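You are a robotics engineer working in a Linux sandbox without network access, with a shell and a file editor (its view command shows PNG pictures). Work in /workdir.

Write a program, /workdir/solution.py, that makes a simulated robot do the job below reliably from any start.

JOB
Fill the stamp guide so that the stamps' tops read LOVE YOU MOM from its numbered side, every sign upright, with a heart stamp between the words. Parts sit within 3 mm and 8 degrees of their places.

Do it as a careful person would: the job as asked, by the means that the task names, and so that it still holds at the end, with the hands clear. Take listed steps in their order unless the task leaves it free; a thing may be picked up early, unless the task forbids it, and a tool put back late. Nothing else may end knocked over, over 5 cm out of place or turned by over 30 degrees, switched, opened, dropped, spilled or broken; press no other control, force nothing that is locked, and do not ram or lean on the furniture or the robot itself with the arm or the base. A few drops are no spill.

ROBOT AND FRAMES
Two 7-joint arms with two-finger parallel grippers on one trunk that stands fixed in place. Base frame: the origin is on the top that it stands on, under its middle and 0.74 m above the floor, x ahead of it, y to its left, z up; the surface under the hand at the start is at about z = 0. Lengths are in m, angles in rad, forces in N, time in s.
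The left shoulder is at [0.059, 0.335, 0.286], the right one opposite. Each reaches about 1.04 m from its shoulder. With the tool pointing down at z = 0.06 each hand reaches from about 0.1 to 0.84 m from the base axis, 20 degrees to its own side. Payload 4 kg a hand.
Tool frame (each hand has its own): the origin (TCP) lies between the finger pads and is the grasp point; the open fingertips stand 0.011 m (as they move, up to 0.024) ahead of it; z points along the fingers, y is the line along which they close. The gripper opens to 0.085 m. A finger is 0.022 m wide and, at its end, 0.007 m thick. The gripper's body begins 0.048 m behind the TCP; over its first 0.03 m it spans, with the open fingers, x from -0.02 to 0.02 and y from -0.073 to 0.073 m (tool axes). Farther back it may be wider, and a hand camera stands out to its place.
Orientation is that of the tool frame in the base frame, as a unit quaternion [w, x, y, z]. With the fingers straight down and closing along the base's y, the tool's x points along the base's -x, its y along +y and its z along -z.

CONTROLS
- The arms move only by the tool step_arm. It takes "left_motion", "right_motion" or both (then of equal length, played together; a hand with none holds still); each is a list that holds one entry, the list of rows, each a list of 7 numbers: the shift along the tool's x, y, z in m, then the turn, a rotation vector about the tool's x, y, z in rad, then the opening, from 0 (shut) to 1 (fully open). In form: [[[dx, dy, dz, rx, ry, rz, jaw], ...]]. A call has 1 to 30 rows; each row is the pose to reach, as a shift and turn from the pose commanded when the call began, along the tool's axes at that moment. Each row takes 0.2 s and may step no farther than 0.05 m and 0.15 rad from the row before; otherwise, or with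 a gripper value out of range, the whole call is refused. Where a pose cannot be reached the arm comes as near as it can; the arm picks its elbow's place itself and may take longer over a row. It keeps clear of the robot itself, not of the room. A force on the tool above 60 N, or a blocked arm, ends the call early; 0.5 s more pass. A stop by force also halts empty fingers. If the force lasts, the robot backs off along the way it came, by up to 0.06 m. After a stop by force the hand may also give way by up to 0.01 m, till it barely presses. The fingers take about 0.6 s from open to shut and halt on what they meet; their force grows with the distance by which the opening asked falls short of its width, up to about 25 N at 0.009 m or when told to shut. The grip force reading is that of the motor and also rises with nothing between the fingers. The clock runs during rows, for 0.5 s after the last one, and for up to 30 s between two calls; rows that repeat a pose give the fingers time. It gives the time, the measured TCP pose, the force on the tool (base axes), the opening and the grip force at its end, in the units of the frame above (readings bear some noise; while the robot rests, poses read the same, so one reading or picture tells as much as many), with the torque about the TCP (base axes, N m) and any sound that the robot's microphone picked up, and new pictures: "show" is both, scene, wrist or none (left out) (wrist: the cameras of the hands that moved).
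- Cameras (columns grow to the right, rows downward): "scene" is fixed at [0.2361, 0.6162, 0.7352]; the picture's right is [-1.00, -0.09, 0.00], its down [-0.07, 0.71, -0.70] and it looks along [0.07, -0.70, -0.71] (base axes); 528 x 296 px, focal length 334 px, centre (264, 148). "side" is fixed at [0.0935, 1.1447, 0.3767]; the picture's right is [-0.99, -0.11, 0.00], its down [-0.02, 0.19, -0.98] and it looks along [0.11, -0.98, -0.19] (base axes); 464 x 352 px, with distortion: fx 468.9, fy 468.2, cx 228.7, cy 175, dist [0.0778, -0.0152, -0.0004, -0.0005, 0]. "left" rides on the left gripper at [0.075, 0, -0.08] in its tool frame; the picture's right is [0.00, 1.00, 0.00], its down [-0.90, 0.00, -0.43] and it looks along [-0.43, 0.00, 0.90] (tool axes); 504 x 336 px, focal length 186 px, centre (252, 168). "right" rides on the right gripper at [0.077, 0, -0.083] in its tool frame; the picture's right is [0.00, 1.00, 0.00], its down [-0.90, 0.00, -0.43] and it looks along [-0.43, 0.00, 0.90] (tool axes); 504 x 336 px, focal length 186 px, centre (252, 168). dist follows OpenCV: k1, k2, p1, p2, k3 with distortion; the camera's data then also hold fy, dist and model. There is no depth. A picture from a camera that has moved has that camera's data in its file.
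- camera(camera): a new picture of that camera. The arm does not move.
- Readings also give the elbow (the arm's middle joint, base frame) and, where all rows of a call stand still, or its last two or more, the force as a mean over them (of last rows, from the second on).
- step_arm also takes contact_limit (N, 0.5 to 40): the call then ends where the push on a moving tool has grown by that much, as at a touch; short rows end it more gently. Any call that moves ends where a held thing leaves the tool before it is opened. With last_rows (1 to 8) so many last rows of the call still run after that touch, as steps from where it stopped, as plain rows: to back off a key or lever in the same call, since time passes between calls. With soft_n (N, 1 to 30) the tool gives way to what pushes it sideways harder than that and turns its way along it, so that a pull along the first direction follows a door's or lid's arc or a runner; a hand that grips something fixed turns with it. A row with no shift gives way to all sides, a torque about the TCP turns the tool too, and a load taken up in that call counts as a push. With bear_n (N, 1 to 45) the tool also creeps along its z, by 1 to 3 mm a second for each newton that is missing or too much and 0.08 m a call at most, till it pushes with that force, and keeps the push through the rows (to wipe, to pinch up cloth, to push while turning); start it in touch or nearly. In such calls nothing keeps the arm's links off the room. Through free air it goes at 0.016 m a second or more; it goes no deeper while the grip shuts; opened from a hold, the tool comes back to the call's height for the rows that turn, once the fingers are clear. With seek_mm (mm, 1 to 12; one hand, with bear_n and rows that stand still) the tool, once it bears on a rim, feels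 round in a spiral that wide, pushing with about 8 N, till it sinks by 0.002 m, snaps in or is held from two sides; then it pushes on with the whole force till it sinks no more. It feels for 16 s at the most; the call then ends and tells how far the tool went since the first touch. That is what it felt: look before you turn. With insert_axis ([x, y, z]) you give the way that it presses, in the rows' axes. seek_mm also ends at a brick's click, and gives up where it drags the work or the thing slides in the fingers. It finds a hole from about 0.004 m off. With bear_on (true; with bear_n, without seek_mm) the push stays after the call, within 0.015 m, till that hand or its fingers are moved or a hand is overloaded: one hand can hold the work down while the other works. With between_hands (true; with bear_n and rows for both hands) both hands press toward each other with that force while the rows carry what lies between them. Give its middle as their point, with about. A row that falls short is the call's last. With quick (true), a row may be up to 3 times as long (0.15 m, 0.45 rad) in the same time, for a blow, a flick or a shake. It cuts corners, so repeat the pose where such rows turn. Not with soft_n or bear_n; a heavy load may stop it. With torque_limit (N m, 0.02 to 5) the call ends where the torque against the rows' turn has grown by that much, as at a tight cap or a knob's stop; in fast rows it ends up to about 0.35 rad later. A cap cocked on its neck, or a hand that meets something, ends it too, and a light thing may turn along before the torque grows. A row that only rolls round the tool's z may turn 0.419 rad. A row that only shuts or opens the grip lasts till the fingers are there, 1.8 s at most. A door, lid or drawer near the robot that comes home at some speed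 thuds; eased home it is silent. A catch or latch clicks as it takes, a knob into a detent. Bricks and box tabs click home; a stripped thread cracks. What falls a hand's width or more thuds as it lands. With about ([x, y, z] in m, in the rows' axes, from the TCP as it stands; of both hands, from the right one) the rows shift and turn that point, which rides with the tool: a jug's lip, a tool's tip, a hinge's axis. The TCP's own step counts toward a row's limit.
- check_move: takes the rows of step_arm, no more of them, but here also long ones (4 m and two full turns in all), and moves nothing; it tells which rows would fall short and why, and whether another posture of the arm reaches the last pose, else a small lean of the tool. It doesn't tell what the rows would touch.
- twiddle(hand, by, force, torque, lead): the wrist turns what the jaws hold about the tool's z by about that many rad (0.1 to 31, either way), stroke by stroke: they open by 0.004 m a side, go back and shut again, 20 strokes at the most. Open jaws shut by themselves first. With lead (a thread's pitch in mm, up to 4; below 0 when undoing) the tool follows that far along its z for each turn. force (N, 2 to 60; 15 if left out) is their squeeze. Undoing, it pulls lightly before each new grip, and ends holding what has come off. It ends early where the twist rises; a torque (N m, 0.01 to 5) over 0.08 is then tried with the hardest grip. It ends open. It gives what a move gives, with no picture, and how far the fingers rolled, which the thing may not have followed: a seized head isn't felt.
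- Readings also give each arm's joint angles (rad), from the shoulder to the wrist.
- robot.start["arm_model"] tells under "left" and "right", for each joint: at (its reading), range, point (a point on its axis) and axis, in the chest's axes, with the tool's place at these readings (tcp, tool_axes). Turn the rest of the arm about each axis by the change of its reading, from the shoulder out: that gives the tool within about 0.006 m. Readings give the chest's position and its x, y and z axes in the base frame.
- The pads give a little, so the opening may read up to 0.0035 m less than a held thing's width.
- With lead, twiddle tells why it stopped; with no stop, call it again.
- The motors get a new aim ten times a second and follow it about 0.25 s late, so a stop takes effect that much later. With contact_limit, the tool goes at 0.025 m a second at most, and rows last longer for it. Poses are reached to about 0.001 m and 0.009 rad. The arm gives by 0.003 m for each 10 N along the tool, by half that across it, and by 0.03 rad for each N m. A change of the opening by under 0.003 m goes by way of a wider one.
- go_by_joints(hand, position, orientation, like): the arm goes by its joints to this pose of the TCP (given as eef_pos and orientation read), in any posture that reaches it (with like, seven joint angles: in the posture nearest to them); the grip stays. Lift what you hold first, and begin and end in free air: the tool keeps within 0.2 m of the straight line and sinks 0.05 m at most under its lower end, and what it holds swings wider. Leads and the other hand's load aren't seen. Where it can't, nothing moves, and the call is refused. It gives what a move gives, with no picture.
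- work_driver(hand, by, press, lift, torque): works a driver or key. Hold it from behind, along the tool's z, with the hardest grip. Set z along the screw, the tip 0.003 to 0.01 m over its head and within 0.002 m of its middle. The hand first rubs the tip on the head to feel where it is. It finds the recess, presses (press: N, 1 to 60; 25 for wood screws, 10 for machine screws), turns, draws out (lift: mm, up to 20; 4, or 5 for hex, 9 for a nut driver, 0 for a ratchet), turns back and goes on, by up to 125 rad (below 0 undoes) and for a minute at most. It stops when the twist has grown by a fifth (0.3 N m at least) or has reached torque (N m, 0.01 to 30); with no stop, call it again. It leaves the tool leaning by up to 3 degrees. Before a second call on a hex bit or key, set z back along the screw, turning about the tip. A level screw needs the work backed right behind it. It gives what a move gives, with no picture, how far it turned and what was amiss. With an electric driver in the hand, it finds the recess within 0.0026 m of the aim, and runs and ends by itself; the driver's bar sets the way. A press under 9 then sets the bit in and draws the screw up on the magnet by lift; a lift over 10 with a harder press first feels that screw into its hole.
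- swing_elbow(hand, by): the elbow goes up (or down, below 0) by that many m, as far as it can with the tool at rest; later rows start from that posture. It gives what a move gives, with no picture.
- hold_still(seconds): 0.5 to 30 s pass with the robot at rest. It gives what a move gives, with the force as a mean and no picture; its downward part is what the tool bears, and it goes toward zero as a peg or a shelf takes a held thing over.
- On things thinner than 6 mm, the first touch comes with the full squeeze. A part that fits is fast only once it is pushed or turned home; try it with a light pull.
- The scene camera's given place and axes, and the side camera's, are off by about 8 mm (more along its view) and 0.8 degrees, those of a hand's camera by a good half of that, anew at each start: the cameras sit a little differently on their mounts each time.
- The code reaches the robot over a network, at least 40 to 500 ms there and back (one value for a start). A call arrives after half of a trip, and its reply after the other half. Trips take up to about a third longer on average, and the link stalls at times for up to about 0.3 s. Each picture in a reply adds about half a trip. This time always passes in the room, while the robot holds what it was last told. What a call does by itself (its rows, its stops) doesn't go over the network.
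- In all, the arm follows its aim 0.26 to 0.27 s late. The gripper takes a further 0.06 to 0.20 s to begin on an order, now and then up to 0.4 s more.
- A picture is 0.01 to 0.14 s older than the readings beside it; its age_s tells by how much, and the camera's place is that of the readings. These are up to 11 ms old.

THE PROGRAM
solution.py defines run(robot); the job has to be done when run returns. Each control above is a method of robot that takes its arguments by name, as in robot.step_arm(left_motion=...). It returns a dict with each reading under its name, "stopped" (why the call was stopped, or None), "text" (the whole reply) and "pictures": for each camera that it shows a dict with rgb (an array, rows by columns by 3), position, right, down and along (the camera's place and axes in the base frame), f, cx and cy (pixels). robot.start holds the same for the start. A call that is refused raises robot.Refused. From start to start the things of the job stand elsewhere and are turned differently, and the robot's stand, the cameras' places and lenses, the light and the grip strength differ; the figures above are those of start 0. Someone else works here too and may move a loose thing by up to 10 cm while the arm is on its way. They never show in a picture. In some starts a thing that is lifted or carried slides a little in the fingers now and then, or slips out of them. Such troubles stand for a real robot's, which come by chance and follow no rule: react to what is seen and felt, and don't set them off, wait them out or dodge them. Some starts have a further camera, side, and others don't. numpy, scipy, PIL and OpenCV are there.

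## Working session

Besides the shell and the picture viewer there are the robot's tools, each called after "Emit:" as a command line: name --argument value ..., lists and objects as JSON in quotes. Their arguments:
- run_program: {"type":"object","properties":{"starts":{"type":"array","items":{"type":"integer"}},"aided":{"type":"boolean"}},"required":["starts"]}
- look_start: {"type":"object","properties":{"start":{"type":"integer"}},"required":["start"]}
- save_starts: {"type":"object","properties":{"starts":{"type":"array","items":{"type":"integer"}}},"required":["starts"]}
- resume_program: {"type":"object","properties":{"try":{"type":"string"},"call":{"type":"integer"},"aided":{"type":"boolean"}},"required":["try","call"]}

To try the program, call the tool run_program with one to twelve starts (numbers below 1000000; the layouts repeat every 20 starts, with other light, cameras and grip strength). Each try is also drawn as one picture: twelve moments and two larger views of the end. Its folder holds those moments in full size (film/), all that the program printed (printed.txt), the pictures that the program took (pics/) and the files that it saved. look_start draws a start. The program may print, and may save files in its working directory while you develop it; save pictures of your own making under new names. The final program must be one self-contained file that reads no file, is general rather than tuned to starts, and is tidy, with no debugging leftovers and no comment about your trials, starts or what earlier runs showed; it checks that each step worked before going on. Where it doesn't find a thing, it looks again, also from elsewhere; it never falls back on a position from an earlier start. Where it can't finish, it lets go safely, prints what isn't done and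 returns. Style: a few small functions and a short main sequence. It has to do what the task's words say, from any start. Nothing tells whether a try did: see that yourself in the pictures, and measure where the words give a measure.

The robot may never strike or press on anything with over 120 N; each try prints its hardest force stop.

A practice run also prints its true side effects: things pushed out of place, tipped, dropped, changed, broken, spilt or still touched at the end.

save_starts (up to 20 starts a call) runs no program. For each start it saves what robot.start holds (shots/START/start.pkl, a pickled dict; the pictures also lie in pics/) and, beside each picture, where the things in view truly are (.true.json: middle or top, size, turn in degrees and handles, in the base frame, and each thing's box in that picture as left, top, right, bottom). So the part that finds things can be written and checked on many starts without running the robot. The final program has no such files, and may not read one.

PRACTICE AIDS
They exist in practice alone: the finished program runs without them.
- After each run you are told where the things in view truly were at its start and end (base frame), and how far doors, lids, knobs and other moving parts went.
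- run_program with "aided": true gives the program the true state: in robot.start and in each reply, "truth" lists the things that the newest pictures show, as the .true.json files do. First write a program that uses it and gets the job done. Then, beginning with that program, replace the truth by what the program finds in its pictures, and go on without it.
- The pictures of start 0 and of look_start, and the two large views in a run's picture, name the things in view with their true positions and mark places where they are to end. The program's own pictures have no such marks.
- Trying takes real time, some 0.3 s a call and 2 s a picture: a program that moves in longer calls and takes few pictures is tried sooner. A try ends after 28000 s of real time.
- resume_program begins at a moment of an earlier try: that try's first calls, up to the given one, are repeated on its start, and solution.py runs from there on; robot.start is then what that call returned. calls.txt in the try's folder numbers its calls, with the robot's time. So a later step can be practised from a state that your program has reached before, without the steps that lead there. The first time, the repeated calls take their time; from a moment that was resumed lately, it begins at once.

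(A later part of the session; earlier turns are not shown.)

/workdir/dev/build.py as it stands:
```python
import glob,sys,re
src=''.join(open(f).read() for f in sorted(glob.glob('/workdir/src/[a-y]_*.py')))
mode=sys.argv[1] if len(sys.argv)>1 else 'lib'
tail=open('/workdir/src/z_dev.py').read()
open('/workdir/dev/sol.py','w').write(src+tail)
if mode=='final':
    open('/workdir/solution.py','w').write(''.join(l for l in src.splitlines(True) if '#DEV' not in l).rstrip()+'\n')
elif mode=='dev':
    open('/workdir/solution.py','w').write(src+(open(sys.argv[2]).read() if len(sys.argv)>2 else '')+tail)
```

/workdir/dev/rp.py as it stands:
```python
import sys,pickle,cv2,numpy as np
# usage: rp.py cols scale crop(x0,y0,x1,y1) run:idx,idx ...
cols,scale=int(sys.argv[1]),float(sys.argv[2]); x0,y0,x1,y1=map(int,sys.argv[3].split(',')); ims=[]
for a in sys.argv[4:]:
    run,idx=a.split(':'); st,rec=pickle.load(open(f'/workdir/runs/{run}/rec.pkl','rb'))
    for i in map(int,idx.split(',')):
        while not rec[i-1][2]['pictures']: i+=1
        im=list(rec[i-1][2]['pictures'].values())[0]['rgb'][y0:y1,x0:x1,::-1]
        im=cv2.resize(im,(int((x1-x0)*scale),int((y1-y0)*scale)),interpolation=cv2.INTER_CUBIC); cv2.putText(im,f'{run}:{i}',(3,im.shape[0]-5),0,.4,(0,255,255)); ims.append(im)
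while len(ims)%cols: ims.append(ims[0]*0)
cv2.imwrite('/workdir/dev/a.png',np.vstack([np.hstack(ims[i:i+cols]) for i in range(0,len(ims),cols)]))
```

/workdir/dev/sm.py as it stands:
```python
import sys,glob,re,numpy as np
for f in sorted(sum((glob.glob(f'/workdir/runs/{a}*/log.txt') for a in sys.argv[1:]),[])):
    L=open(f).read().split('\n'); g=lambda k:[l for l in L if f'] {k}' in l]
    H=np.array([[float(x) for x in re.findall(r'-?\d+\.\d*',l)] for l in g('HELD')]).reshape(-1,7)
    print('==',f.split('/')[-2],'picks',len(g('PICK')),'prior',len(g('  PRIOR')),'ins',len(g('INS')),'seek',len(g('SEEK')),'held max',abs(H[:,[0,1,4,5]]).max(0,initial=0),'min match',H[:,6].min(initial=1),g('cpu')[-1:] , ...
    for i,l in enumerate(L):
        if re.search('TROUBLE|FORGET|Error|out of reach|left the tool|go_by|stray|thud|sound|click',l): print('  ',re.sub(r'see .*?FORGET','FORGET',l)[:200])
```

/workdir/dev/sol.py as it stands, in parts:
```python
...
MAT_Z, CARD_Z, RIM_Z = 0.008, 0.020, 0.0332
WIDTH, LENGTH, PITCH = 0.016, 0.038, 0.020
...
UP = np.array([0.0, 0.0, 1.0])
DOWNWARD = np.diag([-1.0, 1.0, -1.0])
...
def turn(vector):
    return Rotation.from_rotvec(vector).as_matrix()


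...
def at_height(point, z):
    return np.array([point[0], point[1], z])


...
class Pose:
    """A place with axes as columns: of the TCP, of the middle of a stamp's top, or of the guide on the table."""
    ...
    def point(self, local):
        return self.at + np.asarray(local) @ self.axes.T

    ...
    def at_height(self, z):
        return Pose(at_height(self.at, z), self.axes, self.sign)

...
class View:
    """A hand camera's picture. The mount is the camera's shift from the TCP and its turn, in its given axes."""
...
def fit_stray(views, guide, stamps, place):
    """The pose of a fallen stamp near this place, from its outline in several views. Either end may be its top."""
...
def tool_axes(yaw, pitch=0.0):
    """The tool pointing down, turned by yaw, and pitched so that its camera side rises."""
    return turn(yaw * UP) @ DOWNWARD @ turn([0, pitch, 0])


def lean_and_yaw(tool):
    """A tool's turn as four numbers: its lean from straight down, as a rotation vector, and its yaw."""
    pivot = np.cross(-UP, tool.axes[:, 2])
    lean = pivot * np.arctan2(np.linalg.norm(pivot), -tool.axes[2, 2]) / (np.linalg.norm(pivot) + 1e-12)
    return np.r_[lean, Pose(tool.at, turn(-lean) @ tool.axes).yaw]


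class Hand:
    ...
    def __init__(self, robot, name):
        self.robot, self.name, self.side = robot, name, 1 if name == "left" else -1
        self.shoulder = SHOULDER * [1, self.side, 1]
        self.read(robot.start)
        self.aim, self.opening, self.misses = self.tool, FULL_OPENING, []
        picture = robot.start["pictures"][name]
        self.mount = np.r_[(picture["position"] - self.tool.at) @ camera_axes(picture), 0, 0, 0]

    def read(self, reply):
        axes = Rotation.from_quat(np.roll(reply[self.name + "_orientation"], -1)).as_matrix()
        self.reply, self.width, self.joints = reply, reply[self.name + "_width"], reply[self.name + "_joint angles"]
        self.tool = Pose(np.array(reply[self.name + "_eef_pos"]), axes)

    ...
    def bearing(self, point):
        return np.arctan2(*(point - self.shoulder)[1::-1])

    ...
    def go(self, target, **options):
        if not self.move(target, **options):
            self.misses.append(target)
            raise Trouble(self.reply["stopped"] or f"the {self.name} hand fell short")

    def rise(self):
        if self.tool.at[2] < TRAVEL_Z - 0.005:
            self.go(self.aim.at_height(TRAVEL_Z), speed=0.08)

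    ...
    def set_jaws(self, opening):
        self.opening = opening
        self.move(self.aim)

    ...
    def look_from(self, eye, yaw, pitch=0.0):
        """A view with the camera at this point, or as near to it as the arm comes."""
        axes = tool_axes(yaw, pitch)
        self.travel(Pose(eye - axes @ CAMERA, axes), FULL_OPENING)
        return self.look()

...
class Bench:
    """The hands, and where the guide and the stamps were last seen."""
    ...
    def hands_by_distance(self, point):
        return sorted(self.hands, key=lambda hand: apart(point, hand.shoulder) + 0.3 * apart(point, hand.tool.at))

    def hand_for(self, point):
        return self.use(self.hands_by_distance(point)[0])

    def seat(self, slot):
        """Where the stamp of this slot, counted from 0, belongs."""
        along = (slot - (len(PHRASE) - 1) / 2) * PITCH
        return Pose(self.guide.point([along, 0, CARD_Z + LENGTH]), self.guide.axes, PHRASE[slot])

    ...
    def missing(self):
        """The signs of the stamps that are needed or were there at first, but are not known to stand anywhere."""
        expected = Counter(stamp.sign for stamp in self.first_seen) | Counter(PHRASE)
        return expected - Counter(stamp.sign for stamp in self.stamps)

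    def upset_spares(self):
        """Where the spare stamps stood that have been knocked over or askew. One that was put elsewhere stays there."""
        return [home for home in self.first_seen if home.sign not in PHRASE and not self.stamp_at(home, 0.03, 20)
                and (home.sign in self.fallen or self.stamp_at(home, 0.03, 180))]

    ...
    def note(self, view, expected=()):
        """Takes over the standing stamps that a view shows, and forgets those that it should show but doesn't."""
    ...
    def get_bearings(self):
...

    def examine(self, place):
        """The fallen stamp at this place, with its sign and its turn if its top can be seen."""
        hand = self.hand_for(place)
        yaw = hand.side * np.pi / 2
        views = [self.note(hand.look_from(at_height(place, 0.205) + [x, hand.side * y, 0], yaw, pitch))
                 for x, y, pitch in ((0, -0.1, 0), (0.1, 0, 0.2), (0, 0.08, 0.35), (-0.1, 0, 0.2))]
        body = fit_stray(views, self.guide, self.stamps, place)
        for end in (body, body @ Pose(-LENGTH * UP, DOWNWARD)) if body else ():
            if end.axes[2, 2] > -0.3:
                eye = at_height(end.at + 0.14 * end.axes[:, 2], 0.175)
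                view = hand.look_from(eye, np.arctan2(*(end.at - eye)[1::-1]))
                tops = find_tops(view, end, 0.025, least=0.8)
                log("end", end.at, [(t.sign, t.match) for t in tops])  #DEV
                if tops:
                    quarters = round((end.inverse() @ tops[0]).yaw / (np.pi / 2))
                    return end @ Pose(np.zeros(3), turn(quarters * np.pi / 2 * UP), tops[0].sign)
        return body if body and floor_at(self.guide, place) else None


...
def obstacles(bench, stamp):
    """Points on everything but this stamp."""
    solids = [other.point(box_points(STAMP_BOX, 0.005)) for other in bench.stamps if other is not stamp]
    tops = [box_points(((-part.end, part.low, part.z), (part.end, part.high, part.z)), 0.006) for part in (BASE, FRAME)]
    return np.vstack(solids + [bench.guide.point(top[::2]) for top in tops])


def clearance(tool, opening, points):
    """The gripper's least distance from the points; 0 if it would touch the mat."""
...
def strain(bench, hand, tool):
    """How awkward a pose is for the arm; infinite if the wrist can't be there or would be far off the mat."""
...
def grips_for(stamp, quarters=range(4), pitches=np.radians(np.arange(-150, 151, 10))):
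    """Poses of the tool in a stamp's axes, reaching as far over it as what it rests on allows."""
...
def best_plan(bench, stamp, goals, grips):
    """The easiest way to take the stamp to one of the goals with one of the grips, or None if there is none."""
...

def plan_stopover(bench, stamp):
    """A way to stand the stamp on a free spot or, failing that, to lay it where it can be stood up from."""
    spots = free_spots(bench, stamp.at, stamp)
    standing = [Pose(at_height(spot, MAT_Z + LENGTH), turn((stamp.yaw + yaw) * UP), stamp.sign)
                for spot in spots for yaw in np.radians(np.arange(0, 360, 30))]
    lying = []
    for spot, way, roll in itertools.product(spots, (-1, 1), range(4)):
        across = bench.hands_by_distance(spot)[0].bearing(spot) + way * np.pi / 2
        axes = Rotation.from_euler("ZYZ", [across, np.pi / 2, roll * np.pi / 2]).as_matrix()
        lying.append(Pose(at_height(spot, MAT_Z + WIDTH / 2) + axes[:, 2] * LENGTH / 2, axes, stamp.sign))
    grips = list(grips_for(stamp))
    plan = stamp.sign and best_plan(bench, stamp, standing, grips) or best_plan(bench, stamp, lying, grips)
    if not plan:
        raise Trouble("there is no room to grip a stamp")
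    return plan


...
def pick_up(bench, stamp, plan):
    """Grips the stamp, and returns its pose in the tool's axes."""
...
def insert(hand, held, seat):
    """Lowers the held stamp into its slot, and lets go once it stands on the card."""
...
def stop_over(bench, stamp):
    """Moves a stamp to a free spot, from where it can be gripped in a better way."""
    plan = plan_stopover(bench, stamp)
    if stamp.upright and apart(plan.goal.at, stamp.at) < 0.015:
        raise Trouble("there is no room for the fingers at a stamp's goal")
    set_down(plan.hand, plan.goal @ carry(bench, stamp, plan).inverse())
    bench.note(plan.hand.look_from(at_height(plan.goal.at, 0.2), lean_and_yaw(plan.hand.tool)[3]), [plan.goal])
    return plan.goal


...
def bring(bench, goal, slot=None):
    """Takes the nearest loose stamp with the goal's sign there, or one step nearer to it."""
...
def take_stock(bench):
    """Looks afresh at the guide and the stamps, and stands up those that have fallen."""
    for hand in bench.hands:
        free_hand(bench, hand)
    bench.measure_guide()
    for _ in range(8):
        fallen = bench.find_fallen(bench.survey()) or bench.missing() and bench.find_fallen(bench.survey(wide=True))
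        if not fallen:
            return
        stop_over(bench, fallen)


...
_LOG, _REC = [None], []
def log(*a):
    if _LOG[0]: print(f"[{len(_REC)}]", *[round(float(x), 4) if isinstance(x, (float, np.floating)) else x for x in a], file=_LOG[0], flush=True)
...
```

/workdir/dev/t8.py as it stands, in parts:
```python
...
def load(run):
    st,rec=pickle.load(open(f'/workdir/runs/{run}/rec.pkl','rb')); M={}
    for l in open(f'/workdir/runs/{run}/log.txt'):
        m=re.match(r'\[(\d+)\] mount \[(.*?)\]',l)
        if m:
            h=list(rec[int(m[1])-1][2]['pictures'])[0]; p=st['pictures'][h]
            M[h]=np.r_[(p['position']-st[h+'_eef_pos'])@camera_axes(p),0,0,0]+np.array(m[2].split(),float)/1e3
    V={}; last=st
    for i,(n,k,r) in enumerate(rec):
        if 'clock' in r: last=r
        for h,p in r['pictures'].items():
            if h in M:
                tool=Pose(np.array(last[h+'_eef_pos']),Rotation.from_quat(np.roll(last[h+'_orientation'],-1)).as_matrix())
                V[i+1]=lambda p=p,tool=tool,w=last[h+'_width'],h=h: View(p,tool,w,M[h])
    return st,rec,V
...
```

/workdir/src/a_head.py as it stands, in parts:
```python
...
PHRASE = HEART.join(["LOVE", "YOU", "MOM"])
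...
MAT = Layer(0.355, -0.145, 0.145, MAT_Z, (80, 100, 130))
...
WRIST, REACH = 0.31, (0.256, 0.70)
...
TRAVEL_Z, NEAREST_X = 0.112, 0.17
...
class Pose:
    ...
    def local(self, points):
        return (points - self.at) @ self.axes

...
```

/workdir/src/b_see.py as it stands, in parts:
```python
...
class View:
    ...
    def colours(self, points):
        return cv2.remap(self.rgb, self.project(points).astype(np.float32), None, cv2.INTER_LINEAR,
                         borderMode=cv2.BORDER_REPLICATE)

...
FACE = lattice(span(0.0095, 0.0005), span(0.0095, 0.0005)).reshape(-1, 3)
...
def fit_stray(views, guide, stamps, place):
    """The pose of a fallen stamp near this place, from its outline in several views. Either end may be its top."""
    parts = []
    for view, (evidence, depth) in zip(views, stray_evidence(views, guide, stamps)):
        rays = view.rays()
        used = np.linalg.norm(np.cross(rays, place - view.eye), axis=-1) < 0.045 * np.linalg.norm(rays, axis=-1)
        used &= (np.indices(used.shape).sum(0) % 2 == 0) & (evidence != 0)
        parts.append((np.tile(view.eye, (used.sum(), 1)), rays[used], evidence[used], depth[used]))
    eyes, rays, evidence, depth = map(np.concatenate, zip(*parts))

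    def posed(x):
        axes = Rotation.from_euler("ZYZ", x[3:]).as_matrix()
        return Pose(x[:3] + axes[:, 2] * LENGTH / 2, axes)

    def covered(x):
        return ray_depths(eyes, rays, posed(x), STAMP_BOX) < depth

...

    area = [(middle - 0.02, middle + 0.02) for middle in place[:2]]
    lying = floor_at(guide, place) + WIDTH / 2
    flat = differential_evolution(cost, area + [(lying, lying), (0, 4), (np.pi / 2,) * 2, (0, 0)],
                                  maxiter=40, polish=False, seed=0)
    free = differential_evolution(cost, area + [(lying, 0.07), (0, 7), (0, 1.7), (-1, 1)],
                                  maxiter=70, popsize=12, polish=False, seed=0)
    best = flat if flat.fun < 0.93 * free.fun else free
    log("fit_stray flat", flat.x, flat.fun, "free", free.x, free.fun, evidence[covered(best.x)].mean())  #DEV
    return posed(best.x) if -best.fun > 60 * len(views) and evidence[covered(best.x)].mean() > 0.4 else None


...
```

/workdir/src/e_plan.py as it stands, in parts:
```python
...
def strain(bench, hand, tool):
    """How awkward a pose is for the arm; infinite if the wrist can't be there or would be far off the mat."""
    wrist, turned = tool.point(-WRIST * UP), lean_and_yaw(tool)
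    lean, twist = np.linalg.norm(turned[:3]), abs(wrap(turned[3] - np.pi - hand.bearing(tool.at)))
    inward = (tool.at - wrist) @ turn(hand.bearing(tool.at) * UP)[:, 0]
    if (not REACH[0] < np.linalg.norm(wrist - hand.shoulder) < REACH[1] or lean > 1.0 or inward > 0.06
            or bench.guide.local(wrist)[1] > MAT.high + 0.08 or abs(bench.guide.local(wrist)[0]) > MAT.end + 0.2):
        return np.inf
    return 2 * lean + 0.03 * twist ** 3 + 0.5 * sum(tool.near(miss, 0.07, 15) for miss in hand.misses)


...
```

View /workdir/dev/a.png

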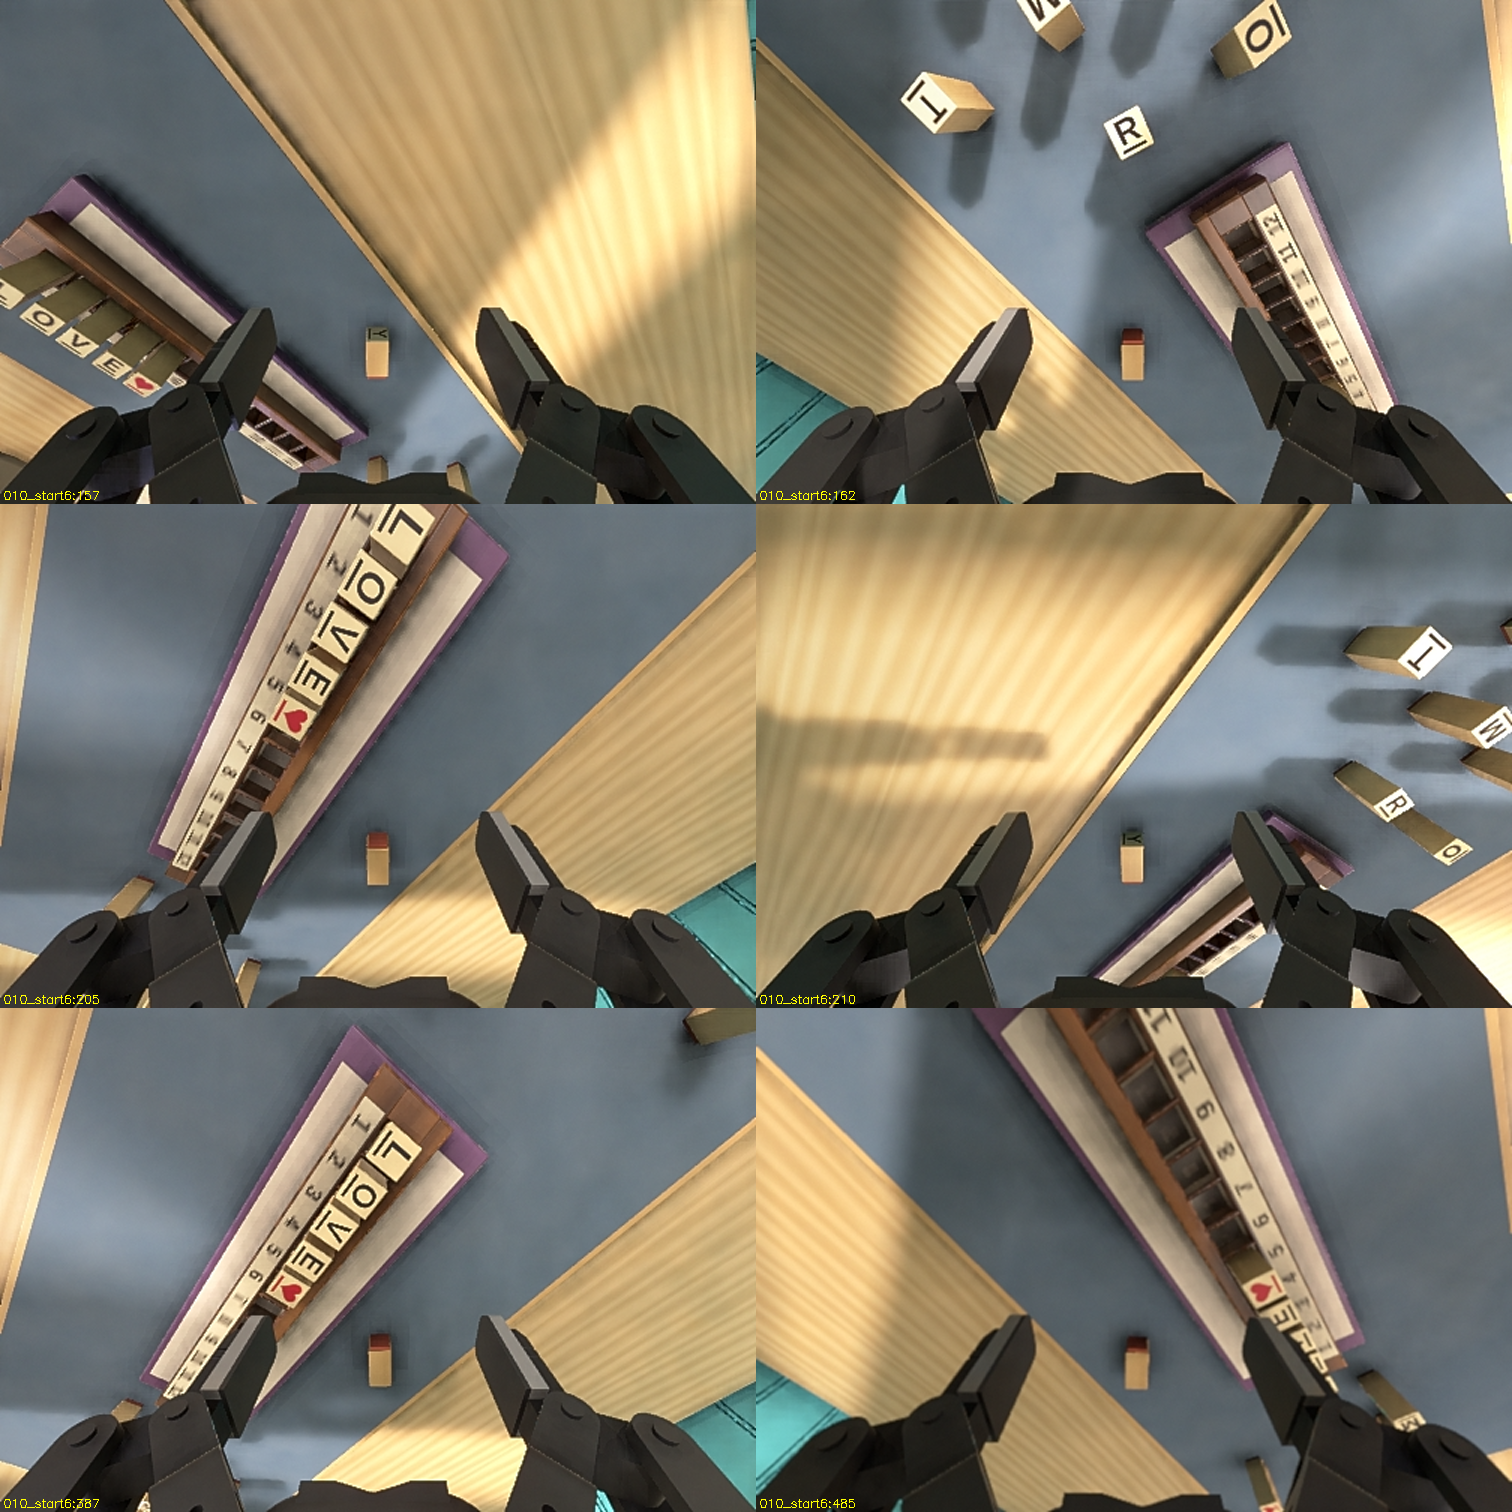

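```bash
cd /workdir; cat dev/t8.py; grep -E 'mount' runs/010_start6/log.txt; export OMP_NUM_THREADS=1 OPENBLAS_NUM_THREADS=1
cat > dev/replay.py <<'E'
# replays a recorded run through dev/sol.py (unchanged code) up to a call, and pickles the bench
import sys,pickle,numpy as np
sys.path.insert(0,'/workdir/dev'); import sol
class Stop(Exception): pass
class Fake:
    class Refused(Exception): pass
    def __init__(s,run,upto): s.start,s.rec=pickle.load(open(f'/workdir/runs/{run}/rec.pkl','rb')); s.i=0; s.upto=upto
    def step_arm(s,**k):
        if s.i>=s.upto: raise Stop()
        s.i+=1; return s.rec[s.i-1][2]
    go_by_joints=step_arm
def view_at(fake,i,mount):
    from scipy.spatial.transform import Rotation
    r=fake.rec[i-1][2]; n=list(r['pictures'])[0]
    tool=sol.Pose(np.array(r[n+'_eef_pos']),Rotation.from_quat(np.roll(r[n+'_orientation'],-1)).as_matrix())
    return sol.View(r['pictures'][n],tool,r[n+'_width'],mount[n])
def bench_of(run):
    import re
    f=Fake(run,0); b=sol.Bench(f); L=open(f'/workdir/runs/{run}/log.txt').read().split('\n')
    ms=[l for l in L if '] mount' in l]
    last={}
    for l in ms:
        i=int(l[1:l.index(']')]); n=list(f.rec[i-1][2]['pictures'])[0]
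        last[n]=np.array([float(x) for x in l.split('mount [')[1].split(']')[0].split()])/1e3
    for h in b.hands: h.mount=h.mount+last[h.name]
    l=[l for l in L if '] guide' in l][0]; x=[float(v) for v in re.findall(r'-?\d+\.\d*',l)]
    b.guide=sol.Pose(np.array(x[:3]),sol.turn(np.radians(x[3])*sol.UP))
    b.f=f; b.view=lambda i:view_at(f,i,{h.name:h.mount for h in b.hands})
    b.pics=[i+1 for i,r in enumerate(f.rec) if r[2]['pictures']]
    return b
E
cat > dev/t20.py <<'E'
from replay import *
from sol import *
b=bench_of('010_start6')
for i in b.pics:
    if 129<=i<=142: b.note(b.view(i))
print(len(b.stamps))
views=[b.view(i) for i in b.pics if 372<=i<=384]; print(len(views))
body=fit_stray(views,b.guide,b.stamps,np.array([0.4401,-0.0248,0.022]))
for st in (body, body@Pose(-LENGTH*UP,DOWNWARD)):
    print('top',st.at)
    pts=obstacles(b,st)
    for g in grips_for(st):
        t=st@g
        if abs(t.axes[2,1])<.1: print(np.degrees(lean_and_yaw(t)).round(), t.at, [round(strain(b,h,t),2) for h in b.hands], clearance(t,0.03,pts), g.axes[2,2].round(2), g.axes[2,0].round(2))
E
cd dev; time python3 t20.py
```

```text
import sys,time,re; sys.path.insert(0,'dev')
import sol; from sol import *
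def load(run):
    st,rec=pickle.load(open(f'/workdir/runs/{run}/rec.pkl','rb')); M={}
    for l in open(f'/workdir/runs/{run}/log.txt'):
        m=re.match(r'\[(\d+)\] mount \[(.*?)\]',l)
        if m:
            h=list(rec[int(m[1])-1][2]['pictures'])[0]; p=st['pictures'][h]
            M[h]=np.r_[(p['position']-st[h+'_eef_pos'])@camera_axes(p),0,0,0]+np.array(m[2].split(),float)/1e3
    V={}; last=st
    for i,(n,k,r) in enumerate(rec):
        if 'clock' in r: last=r
        for h,p in r['pictures'].items():
            if h in M:
                tool=Pose(np.array(last[h+'_eef_pos']),Rotation.from_quat(np.roll(last[h+'_orientation'],-1)).as_matrix())
                V[i+1]=lambda p=p,tool=tool,w=last[h+'_width'],h=h: View(p,tool,w,M[h])
    return st,rec,V
def true_guide(run):
    for l in open(f'/workdir/runs/{run}/log.txt'):
        m=re.match(r'\[(\d+)\] guide \[(.*?)\]',l)
        if m: p=np.array(m[2].split(),float); return Pose(np.array([round(p[0]/.05)*.05,round((p[1]+.013)/.05)*.05-.013,0]),turn(-np.pi/2*UP))
[11] mount [-1.5704 -0.3482  4.7859  1.9328 -6.0184 -9.6007] z 0.046 9 32 rms 0.0497
[21] mount [ 1.4394 -1.7177  1.6993  2.5808  0.2358  4.7857] z 0.046 10 33 rms 0.0839
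17
4
top [ 0.4283 -0.0075  0.016 ]
[ 39.  31.  -0. 129.] [ 0.4504 -0.0349  0.0345] [inf, inf] 0.0 0.77 -0.64
[ 31.  25.  -0. 129.] [ 0.4482 -0.0321  0.0361] [inf, np.float64(1.51)] 0.021834860979918568 0.64 -0.77
[ 23.  19.  -0. 129.] [ 0.4463 -0.0297  0.0369] [np.float64(1.05), np.float64(1.16)] 0.019421814612219798 0.5 -0.87
[ 16.  13.  -0. 129.] [ 0.4443 -0.0272  0.0368] [np.float64(0.7), np.float64(0.81)] 0.017366252109788604 0.34 -0.94
[  8.   6.  -0. 129.] [ 0.4423 -0.0248  0.0361] [np.float64(0.35), np.float64(0.47)] 0.015872094449676067 0.17 -0.98
[ -0.  -0.   0. 129.] [ 0.4403 -0.0223  0.0345] [np.float64(0.0), np.float64(0.12)] 0.015269744623536925 -0.0 -1.0
[ -8.  -6.   0. 129.] [ 0.4379 -0.0193  0.0361] [np.float64(0.35), np.float64(0.47)] 0.01474508900812281 -0.17 -0.98
[-16. -13.   0. 129.] [ 0.4348 -0.0154  0.0368] [inf, np.float64(0.82)] 0.013407970138370612 -0.34 -0.94
[-23. -19.   0. 129.] [ 0.4311 -0.0109  0.0369] [inf, np.float64(1.17)] 0.011186205877756412 -0.5 -0.87
[-31. -25.   0. 129.] [ 0.4271 -0.0059  0.0361] [inf, np.float64(1.52)] 0.005616328116855122 -0.64 -0.77
[-39. -31.   0. 129.] [ 0.4227 -0.0005  0.0345] [inf, np.float64(1.88)] 0.0 -0.77 -0.64
[-47. -38.   0. 129.] [0.4178 0.0055 0.0323] [inf, inf] 0.0 -0.87 -0.5
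[-47. -38.   0. -51.] [0.4178 0.0055 0.0323] [inf, inf] 0.0 -0.87 0.5
[-39. -31.   0. -51.] [ 0.4227 -0.0005  0.0345] [inf, np.float64(1.85)] 0.0 -0.77 0.64
[-31. -25.   0. -51.] [ 0.4271 -0.0059  0.0361] [inf, np.float64(1.5)] 0.0 -0.64 0.77
[-23. -19.   0. -51.] [ 0.4311 -0.0109  0.0369] [inf, np.float64(1.16)] 0.0 -0.5 0.87
[-16. -13.   0. -51.] [ 0.4348 -0.0154  0.0368] [inf, np.float64(0.81)] 0.008711367297906525 -0.34 0.94
[ -8.  -6.   0. -51.] [ 0.4379 -0.0193  0.0361] [np.float64(1.16), np.float64(0.46)] 0.014745089008122807 -0.17 0.98
[  0.  -0.   0. -51.] [ 0.4403 -0.0223  0.0345] [np.float64(0.81), np.float64(0.11)] 0.015269744623536925 -0.0 1.0
[  8.   6.  -0. -51.] [ 0.4423 -0.0248  0.0361] [np.float64(1.16), np.float64(0.47)] 0.015872094449676064 0.17 0.98
[ 16.  13.  -0. -51.] [ 0.4443 -0.0272  0.0368] [np.float64(1.51), np.float64(0.82)] 0.017366252109788607 0.34 0.94
[ 23.  19.  -0. -51.] [ 0.4463 -0.0297  0.0369] [np.float64(1.86), np.float64(1.17)] 0.019421814612219805 0.5 0.87
[ 31.  25.  -0. -51.] [ 0.4482 -0.0321  0.0361] [inf, np.float64(1.52)] 0.02183486097991856 0.64 0.77
[ 39.  31.  -0. -51.] [ 0.4504 -0.0349  0.0345] [inf, inf] 0.02401096263100522 0.77 0.64
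top [ 0.4522 -0.037   0.016 ]
[ 39.  31.  -0. 129.] [ 0.4578 -0.044   0.0345] [inf, inf] 0.0 -0.77 0.64
[ 31.  25.  -0. 129.] [ 0.4534 -0.0386  0.0361] [inf, inf] 0.026329969993028182 -0.64 0.77
[ 23.  19.  -0. 129.] [ 0.4494 -0.0336  0.0369] [np.float64(1.05), np.float64(1.16)] 0.02220970633134943 -0.5 0.87
[ 16.  13.  -0. 129.] [ 0.4458 -0.0291  0.0368] [np.float64(0.7), np.float64(0.81)] 0.01882078460987879 -0.34 0.94
[  8.   6.  -0. 129.] [ 0.4427 -0.0252  0.0361] [np.float64(0.35), np.float64(0.47)] 0.016231246234339972 -0.17 0.98
[  0.   0.  -0. 129.] [ 0.4403 -0.0223  0.0345] [np.float64(0.0), np.float64(0.12)] 0.015269744623536976 -0.0 1.0
[ -8.  -6.   0. 129.] [ 0.4382 -0.0197  0.0361] [np.float64(0.35), np.float64(0.47)] 0.015069997189853817 0.17 0.98
[-16. -13.   0. 129.] [ 0.4362 -0.0173  0.0368] [inf, np.float64(0.82)] 0.014834226217122897 0.34 0.94
[-23. -19.   0. 129.] [ 0.4343 -0.0148  0.0369] [inf, np.float64(1.17)] 0.014263336784012063 0.5 0.87
[-31. -25.   0. 129.] [ 0.4323 -0.0124  0.0361] [inf, np.float64(1.52)] 0.008899742263665876 0.64 0.77
[-39. -31.   0. 129.] [ 0.4301 -0.0096  0.0345] [inf, np.float64(1.87)] 0.0 0.77 0.64
[-47. -38.   0. 129.] [ 0.4273 -0.0061  0.0323] [inf, inf] 0.0 0.87 0.5
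[-47. -38.   0. -51.] [ 0.4273 -0.0061  0.0323] [inf, inf] 0.0 0.87 -0.5
[-39. -31.   0. -51.] [ 0.4301 -0.0096  0.0345] [inf, np.float64(1.85)] 0.0 0.77 -0.64
[-31. -25.   0. -51.] [ 0.4323 -0.0124  0.0361] [inf, np.float64(1.51)] 0.0 0.64 -0.77
[-23. -19.   0. -51.] [ 0.4343 -0.0148  0.0369] [inf, np.float64(1.16)] 0.0 0.5 -0.87
[-16. -13.   0. -51.] [ 0.4362 -0.0173  0.0368] [inf, np.float64(0.81)] 0.008712841378766205 0.34 -0.94
[ -8.  -6.   0. -51.] [ 0.4382 -0.0197  0.0361] [np.float64(1.16), np.float64(0.46)] 0.015069997189853813 0.17 -0.98
[  0.   0.  -0. -51.] [ 0.4403 -0.0223  0.0345] [np.float64(0.81), np.float64(0.11)] 0.015269744623536976 -0.0 -1.0
[  8.   6.  -0. -51.] [ 0.4427 -0.0252  0.0361] [np.float64(1.16), np.float64(0.47)] 0.01623124623433998 -0.17 -0.98
[ 16.  13.  -0. -51.] [ 0.4458 -0.0291  0.0368] [np.float64(1.51), np.float64(0.82)] 0.01882078460987879 -0.34 -0.94
[ 23.  19.  -0. -51.] [ 0.4494 -0.0336  0.0369] [np.float64(1.86), np.float64(1.17)] 0.02220970633134943 -0.5 -0.87
[ 31.  25.  -0. -51.] [ 0.4534 -0.0386  0.0361] [inf, inf] 0.02632996999302818 -0.64 -0.77
[ 39.  31.  -0. -51.] [ 0.4578 -0.044   0.0345] [inf, inf] 0.030588715770480158 -0.77 -0.64
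real	0m31.771s
user	0m31.116s
sys	0m0.519s
```

```bash
cd /workdir; export OMP_NUM_THREADS=1 OPENBLAS_NUM_THREADS=1; ls dev; python3 - <<'E'
import pickle,numpy as np
st,rec=pickle.load(open('runs/010_start6/rec.pkl','rb'))
m=st['arm_model']
print(type(m['left']))
import json
print(json.dumps(m['left'],default=str)[:2500])
E
python3 dev/rp.py 4 5 212,190,292,270 010_start6:157,162,205,210; cp dev/a.png dev/b.png; python3 dev/rp.py 2 1.5 0,0,504,336 010_start6:143,148,151,153
```

```text
__pycache__
a.png
build.py
ds.py
ds2.py
ed.py
ev.py
few.py
lib0.py
m1.py
m_left.png
m_right.png
m_scene.png
mont.py
mp.py
replay.py
rp.py
sm.py
sol.py
strokes.json
t1.py
t10.py
t11.py
t12.py
t13.py
t14.py
t15.py
t16.py
t2.py
t20.py
t3.py
t4.py
t5.py
t6.py
t7.py
t8.py
t9.py
tr.py
v0.py
v1.py
<class 'dict'>
{"at": [0.02234, 0.2892, -0.51906, 1.60378, 0.148, 1.28805, 2.57628], "range": [[-3.05433, 3.05433], [-2.19911, 2.19911], [-3.05433, 3.05433], [0.03491, 2.53073], [-3.05433, 3.05433], [-2.04204, 2.04204], [-3.05433, 3.05433]], "point": [[0.06, 0.33, -0.1283], [0.0601, 0.3354, 0.0], [0.1203, 0.3404, 0.2017], [0.1771, 0.3336, 0.4042], [0.343, 0.221, 0.347], [0.4288, 0.1664, 0.3174], [0.4287, 0.1662, 0.1499]], "axis": [[0.0, 0.0, -1.0], [0.0224, 0.9997, 0.0], [0.2852, -0.0064, 0.9585], [0.4948, 0.8574, -0.1415], [0.8111, -0.5141, -0.2791], [0.5354, 0.8446, 0.0], [0.0, 0.0, -1.0]], "slides": [false, false, false, false, false, false, false], "tcp": [0.4287, 0.1662, 0.0079], "tool_axes": [[-1.0, -0.0004, 0.0], [-0.0004, 1.0, 0.0], [0.0, 0.0, -1.0]]}
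```

View /workdir/dev/a.png

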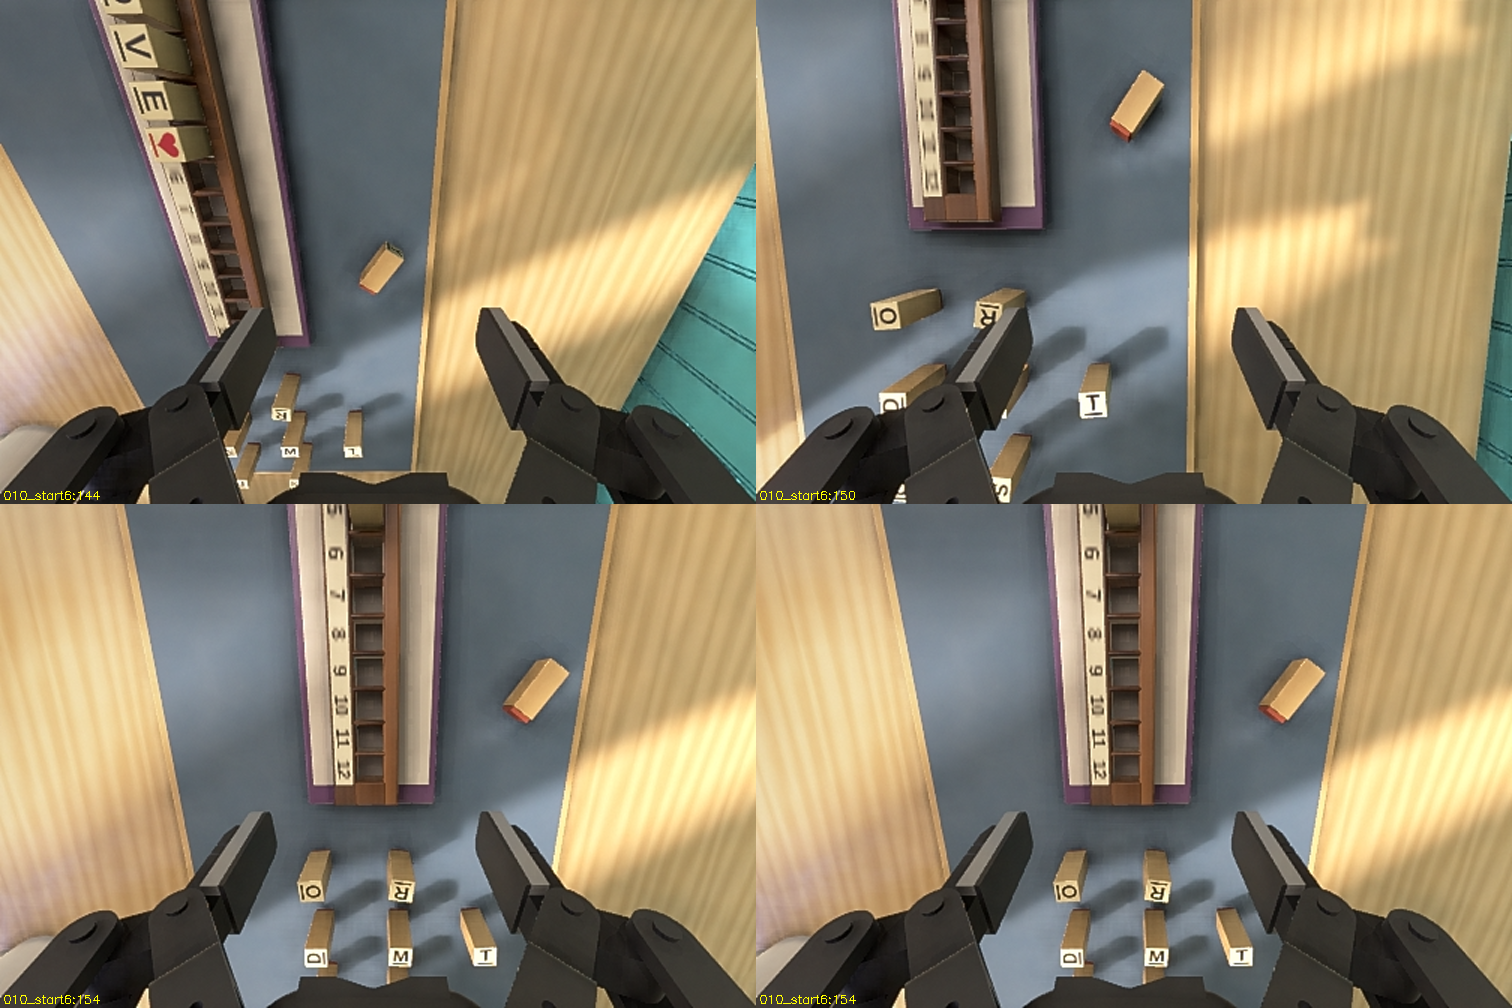

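```bash
cd /workdir; export OMP_NUM_THREADS=1 OPENBLAS_NUM_THREADS=1; python3 - <<'E'
import sys; sys.path.insert(0,'dev'); from ed import sub
sub('b_see.py','''from its outline in several views. Either end may be its top."""''','''from its outline and its red foot in several views."""''')
sub('b_see.py','''    log("fit_stray flat", flat.x, flat.fun, "free", free.x, free.fun, evidence[covered(best.x)].mean())  #DEV
    return posed(best.x) if -best.fun > 60 * len(views) and evidence[covered(best.x)].mean() > 0.4 else None
''','''    body, flipped = posed(best.x), posed(best.x) @ Pose(-LENGTH * UP, DOWNWARD)
    redder = foot_redness(views, body) - foot_redness(views, flipped)
    log("fit_stray flat", flat.x, flat.fun, "free", free.x, free.fun, evidence[covered(best.x)].mean(), "red", redder)  #DEV
    if -best.fun < 60 * len(views) or abs(redder) < 0.05:
        return None
    return body if redder > 0 else flipped


def foot_redness(views, stamp):
    rim = stamp.point(FACE[np.isclose(abs(FACE).max(1), 0.007)] - (LENGTH - 0.001) * UP)
    red, green, _ = np.log(np.hstack([view.colours(rim[None]) for view in views]) + 4).T
    return np.mean(red - green)
''')
s=open('src/d_bench.py').read()
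i=s.index('    def examine')
open('src/d_bench.py','w').write(s[:i]+'''    def examine(self, place):
        """The fallen stamp at this place, from a look at it from four sides."""
        hand = self.hand_for(place)
        yaw = hand.side * np.pi / 2
        views = [self.note(hand.look_from(at_height(place, 0.205) + [x, hand.side * y, 0], yaw, pitch))
                 for x, y, pitch in ((0, -0.1, 0), (0.1, 0, 0.2), (0, 0.08, 0.35), (-0.1, 0, 0.2))]
        return fit_stray(views, self.guide, self.stamps, place)


''')
sub('e_plan.py','''    lying = []
    for spot, way, roll in itertools.product(spots, (-1, 1), range(4)):
        across = bench.hands_by_distance(spot)[0].bearing(spot) + way * np.pi / 2
        axes = Rotation.from_euler("ZYZ", [across, np.pi / 2, roll * np.pi / 2]).as_matrix()
        lying.append(Pose(at_height(spot, MAT_Z + WIDTH / 2) + axes[:, 2] * LENGTH / 2, axes, stamp.sign))
    grips = list(grips_for(stamp))
    plan = stamp.sign and best_plan(bench, stamp, standing, grips) or best_plan(bench, stamp, lying, grips)
''','''    grips = list(grips_for(stamp))
    plan = best_plan(bench, stamp, standing, grips) or best_plan(bench, stamp, ready_to_raise(bench, stamp, spots), grips)
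''')
sub('e_plan.py','''def plan_stopover(bench, stamp):''','''def ready_to_raise(bench, stamp, spots):
    """Ways for the stamp to lie on these spots so that a hand can lean over its top end far enough to stand it up."""
    points, poses = obstacles(bench, stamp), []
    for spot, heading in itertools.product(spots, np.radians(np.arange(0, 360, 30))):
        tool = Pose(at_height(spot, MAT_Z + 0.026), tool_axes(heading, -np.radians(55)) @ turn(np.pi * UP))
        if any(strain(bench, hand, tool) < np.inf for hand in bench.hands) and clearance(tool, 0.03, points) > 0.015:
            for roll in np.arange(4) * np.pi / 2:
                axes = Rotation.from_euler("ZYZ", [heading, np.pi / 2, roll]).as_matrix()
                poses.append(Pose(at_height(spot, MAT_Z + WIDTH / 2) + axes[:, 2] * LENGTH / 2, axes, stamp.sign))
    return poses


def plan_stopover(bench, stamp):''')
sub('f_work.py','''    bench.note(plan.hand.look_from(at_height(plan.goal.at, 0.2), lean_and_yaw(plan.hand.tool)[3]), [plan.goal])
''','''    view = plan.hand.look_from(at_height(plan.goal.at, 0.2), lean_and_yaw(plan.hand.tool)[3])
    bench.note(view, [plan.goal] if stamp.sign else [])
''')
sub('f_work.py','''            return
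        stop_over(bench, fallen)''','''            return
        bench.fallen |= set(bench.missing())
        stop_over(bench, fallen)''')
E
python3 dev/build.py; cat > dev/t20.py <<'E'
from replay import *
from sol import *
import time
sol._LOG[0]=sys.stdout
b=bench_of('010_start6')
for i in b.pics:
    if 129<=i<=142: b.note(b.view(i))
print(tool_axes(0, -np.radians(55)) @ turn(np.pi * UP))
for a,c,p in ((143,154,(.454,-.073)),(191,202,(.452,-.065)),(286,297,(.44,-.03)),(333,344,(.44,-.023)),(372,384,(.44,-.025)),(345,357,(.302,.341)),(465,477,(.448,.061))):
    views=[b.view(i) for i in b.pics if a<=i<=c]
    st=fit_stray(views,b.guide,b.stamps,np.array([*p,0.022]))
    if st:
        t=time.time(); pl=plan_stopover(b,st); print('top',st.at,pl.hand.name,pl.goal.at,np.degrees(lean_and_yaw(st@pl.grip)).round(),np.degrees(lean_and_yaw(pl.goal@pl.grip)).round(),time.time()-t)
        if not pl.goal.upright:
            st=pl.goal; pl=plan_stopover(b,st); print('  then',st.at,pl.hand.name,pl.goal.at,np.degrees(lean_and_yaw(st@pl.grip)).round(),np.degrees(lean_and_yaw(pl.goal@pl.grip)).round())
E
cd dev; time python3 t20.py | grep -v ' see'
```

```text
[[ 0.5736  0.      0.8192]
 [ 0.     -1.      0.    ]
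 [ 0.8192  0.     -0.5736]]
[0] fit_stray flat [ 0.4566 -0.0751  0.016   0.9654  1.5708  0.    ] -1306.4697 free [ 0.4568 -0.0752  0.0167  0.9655  1.58    0.0012] -1310.9791 0.7303 red 0.2645
top [ 0.4674 -0.0594  0.016 ] right [ 0.2762 -0.053   0.016 ] [  -0.   -0.    0. -125.] [  -0.    0.    0. -150.] 0.6253340244293213
  then [ 0.2762 -0.053   0.016 ] right [ 0.2762 -0.043   0.016 ] [  -0.    0.    0. -150.] [  -0.    0.    0. -150.]
[0] fit_stray flat [ 0.4504 -0.0635  0.016   2.1731  1.5708  0.    ] -1484.1442 free [ 0.4506 -0.0638  0.0168  5.3259  1.5502 -0.0241] -1503.0456 0.8177 red -0.265
top [ 0.4611 -0.0792  0.016 ] right [ 0.2762 -0.073   0.016 ] [  0.   0.  -0. 125.] [  -0.    0.    0. -150.] 0.6489303112030029
  then [ 0.2762 -0.073   0.016 ] right [ 0.2762 -0.063   0.016 ] [  -0.    0.    0. -150.] [  -0.    0.    0. -150.]
[0] fit_stray flat [ 0.4398 -0.0322  0.016   2.2632  1.5708  0.    ] -903.2773 free [ 0.44   -0.0322  0.0171  2.258   1.5229  0.0196] -938.5538 0.499 red -0.2784
top [ 0.4519 -0.0469  0.016 ] right [ 0.2762 -0.033   0.016 ] [  0.   0.  -0. 130.] [  -0.    0.    0. -150.] 0.7357847690582275
  then [ 0.2762 -0.033   0.016 ] right [ 0.2762 -0.023   0.016 ] [  -0.    0.    0. -150.] [  -0.    0.    0. -150.]
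[0] fit_stray flat [ 0.4403 -0.0226  0.016   2.2367  1.5708  0.    ] -606.486 free [ 0.4401 -0.0224  0.0169  2.2544  1.5482  0.0575] -631.077 0.3347 red -0.2829
top [ 0.452  -0.0375  0.016 ] right [ 0.2762 -0.023   0.016 ] [  0.   0.  -0. 128.] [  -0.    0.    0. -150.] 0.7227461338043213
  then [ 0.2762 -0.023   0.016 ] right [ 0.2762 -0.013   0.016 ] [  -0.    0.    0. -150.] [  -0.    0.    0. -150.]
[0] fit_stray flat [ 0.4404 -0.0223  0.016   2.2451  1.5708  0.    ] -1173.4382 free [ 0.4401 -0.0223  0.0163  2.2603  1.5653  0.0208] -1176.4958 0.6391 red -0.2797
top [ 0.4522 -0.0371  0.016 ] right [ 0.2762 -0.023   0.016 ] [  0.   0.  -0. 129.] [  -0.    0.    0. -150.] 0.623828649520874
  then [ 0.2762 -0.023   0.016 ] right [ 0.2762 -0.013   0.016 ] [  -0.    0.    0. -150.] [  -0.    0.    0. -150.]
[0] fit_stray flat [0.3019 0.3488 0.016  3.1506 1.5708 0.    ] 592.1196 free [0.306  0.3489 0.0195 1.1295 0.0475 0.3133] 520.6648 -0.4243 red 0.0448
[0] fit_stray flat [0.4494 0.057  0.016  0.9545 1.5708 0.    ] -1335.2374 free [ 0.4497  0.0571  0.0168  4.1076  1.5659 -0.0462] -1356.9736 0.69 red 0.2424
top [0.4604 0.0725 0.016 ] left [0.4306 0.1937 0.016 ] [-0.  0.  0. 55.] [ -0.  -0.   0. 120.] 0.5526931285858154
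  then [0.4306 0.1937 0.016 ] left [0.2764 0.127  0.016 ] [ -0.  -0.   0. 120.] [ 0.  0. -0. 30.]
real	1m25.833s
user	1m25.307s
sys	0m0.512s
```

```bash
cd /workdir; export OMP_NUM_THREADS=1 OPENBLAS_NUM_THREADS=1; python3 - <<'E'
import sys; sys.path.insert(0,'dev'); from ed import sub
sub('e_plan.py','tool_axes(heading, -np.radians(55)) @ turn(np.pi * UP))','tool_axes(heading, np.radians(55)))')
sub('b_see.py','abs(redder) < 0.05','abs(redder) < 0.08')
E
python3 dev/build.py; cd dev; time python3 t20.py | grep -v -E ' see|fit_stray'
```

```text
[[ 0.5736  0.      0.8192]
 [ 0.     -1.      0.    ]
 [ 0.8192  0.     -0.5736]]
top [ 0.4674 -0.0594  0.016 ] right [ 0.2433 -0.053   0.016 ] [  -0.   -0.    0. -125.] [  0.  -0.   0. -30.] 0.8398289680480957
  then [ 0.2433 -0.053   0.016 ] right [ 0.2497 -0.0525  0.046 ] [-25. -43.   0. 150.] [-40.   0.   0. -90.]
top [ 0.4611 -0.0792  0.016 ] right [ 0.2432 -0.092   0.016 ] [  0.   0.  -0. -55.] [   0.   -0.    0. -150.] 0.8017070293426514
  then [ 0.2432 -0.092   0.016 ] left [ 0.2497 -0.0925  0.046 ] [  25.  -43.    0. -150.] [40. -0.  0. 90.]
top [ 0.4519 -0.0469  0.016 ] right [ 0.2433 -0.052   0.016 ] [  0.   0.  -0. -50.] [   0.   -0.    0. -150.] 0.9403975009918213
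  then [ 0.2433 -0.052   0.016 ] left [ 0.2497 -0.0525  0.046 ] [  25.  -43.    0. -150.] [40. -0.  0. 90.]
top [ 0.452  -0.0375  0.016 ] right [ 0.2433 -0.042   0.016 ] [  0.   0.  -0. -52.] [   0.   -0.    0. -150.] 0.8736915588378906
  then [ 0.2433 -0.042   0.016 ] left [ 0.2498 -0.0425  0.046 ] [  25.  -43.    0. -150.] [ 35.  20.  -0. 120.]
top [ 0.4522 -0.0371  0.016 ] right [ 0.2433 -0.042   0.016 ] [  0.   0.  -0. -51.] [   0.   -0.    0. -150.] 0.8425929546356201
  then [ 0.2433 -0.042   0.016 ] left [ 0.2498 -0.0425  0.046 ] [  25.  -43.    0. -150.] [ 35.  20.  -0. 120.]
top [0.4604 0.0725 0.016 ] left [0.4496 0.1608 0.016 ] [  -0.   -0.    0. -125.] [  0.   0.  -0. 120.] 0.8300087451934814
  then [0.4496 0.1608 0.016 ] left [0.45   0.1573 0.046 ] [ 35.  20.  -0. 120.] [  43.  -25.    0. -120.]
real	1m53.520s
user	1m48.667s
sys	0m0.886s
```

```bash
cd /workdir; export OMP_NUM_THREADS=1 OPENBLAS_NUM_THREADS=1; python3 - <<'E'
import sys; sys.path.insert(0,'dev'); from ed import sub
sub('e_plan.py','''    if (not REACH[0] < np.linalg.norm(wrist - hand.shoulder) < REACH[1] or lean > 1.0 or inward > 0.06
            or bench.guide.local(wrist)[1] > MAT.high + 0.08 or abs(bench.guide.local(wrist)[0]) > MAT.end + 0.2):
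''','''    along, across, _ = bench.guide.local(wrist)
    if (not REACH[0] < np.linalg.norm(wrist - hand.shoulder) < REACH[1] or lean > 1.0 or inward > 0.06
            or wrist[0] < NEAREST_X or across > MAT.high + 0.08 or abs(along) > MAT.end + 0.2):
''')
E
cat > dev/x_drop.py <<'E'

CALL_CAP = 900
def _truth(bench):
    pass
def run(robot):
    bench = Bench(robot)
    bench.get_bearings()
    rng = np.random.default_rng(int(robot.start["left_eef_pos"][0] * 1e4) + SEED)
    for k in range(DROPS):
        try:
            cands = [s for s in bench.stamps if s.at[0] > 0.3 and s.sign in PHRASE and abs(s.at[2] - .046) < .002]
            if k < FILL:
                pass
            stamp = cands[rng.integers(len(cands))]
            goal = bench.seat(int(rng.integers(12)))
            plan = best_plan(bench, stamp, [goal], grips_for(stamp, (0, 2), [0]))
            if not plan: continue
            held = pick_up(bench, stamp, plan); hand = plan.hand
            hand.rise()
            p = stamp.at + rng.uniform(0.1, 1.0) * (goal.at - stamp.at) + [rng.uniform(-.02, .06), 0, 0]
            hand.go(Pose(at_height(p, TRAVEL_Z), hand.aim.axes @ turn([0, rng.uniform(0.1, 0.6), 0])))
            log("DROP", stamp.sign, p)
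            hand.set_jaws(0.05)
        except Trouble as t:
            log("TROUBLE", t)
        for attempt in range(4):
            try:
                take_stock(bench)
                break
            except Trouble as t:
                log("TROUBLE", t)
        log("RESULT", len(bench.stamps), dict(bench.missing()), [(s.sign, s.at.round(3)) for s in bench.stamps if abs(s.at[2] - .046) > .002], [s.sign for s in bench.upset_spares()])
        for attempt in range(4):
            try:
                if bench.upset_spares(): bring(bench, bench.upset_spares()[0])
            except Trouble as t:
                log("TROUBLE", t)
        if bench.missing(): break
SEED, DROPS, FILL = 0, 5, 0
E
python3 dev/build.py dev dev/x_drop.py; sed -i 's/TROUBLE|FORGET/DROP|RESULT|TROUBLE|FORGET/' dev/sm.py
```

```text
(no output)
```

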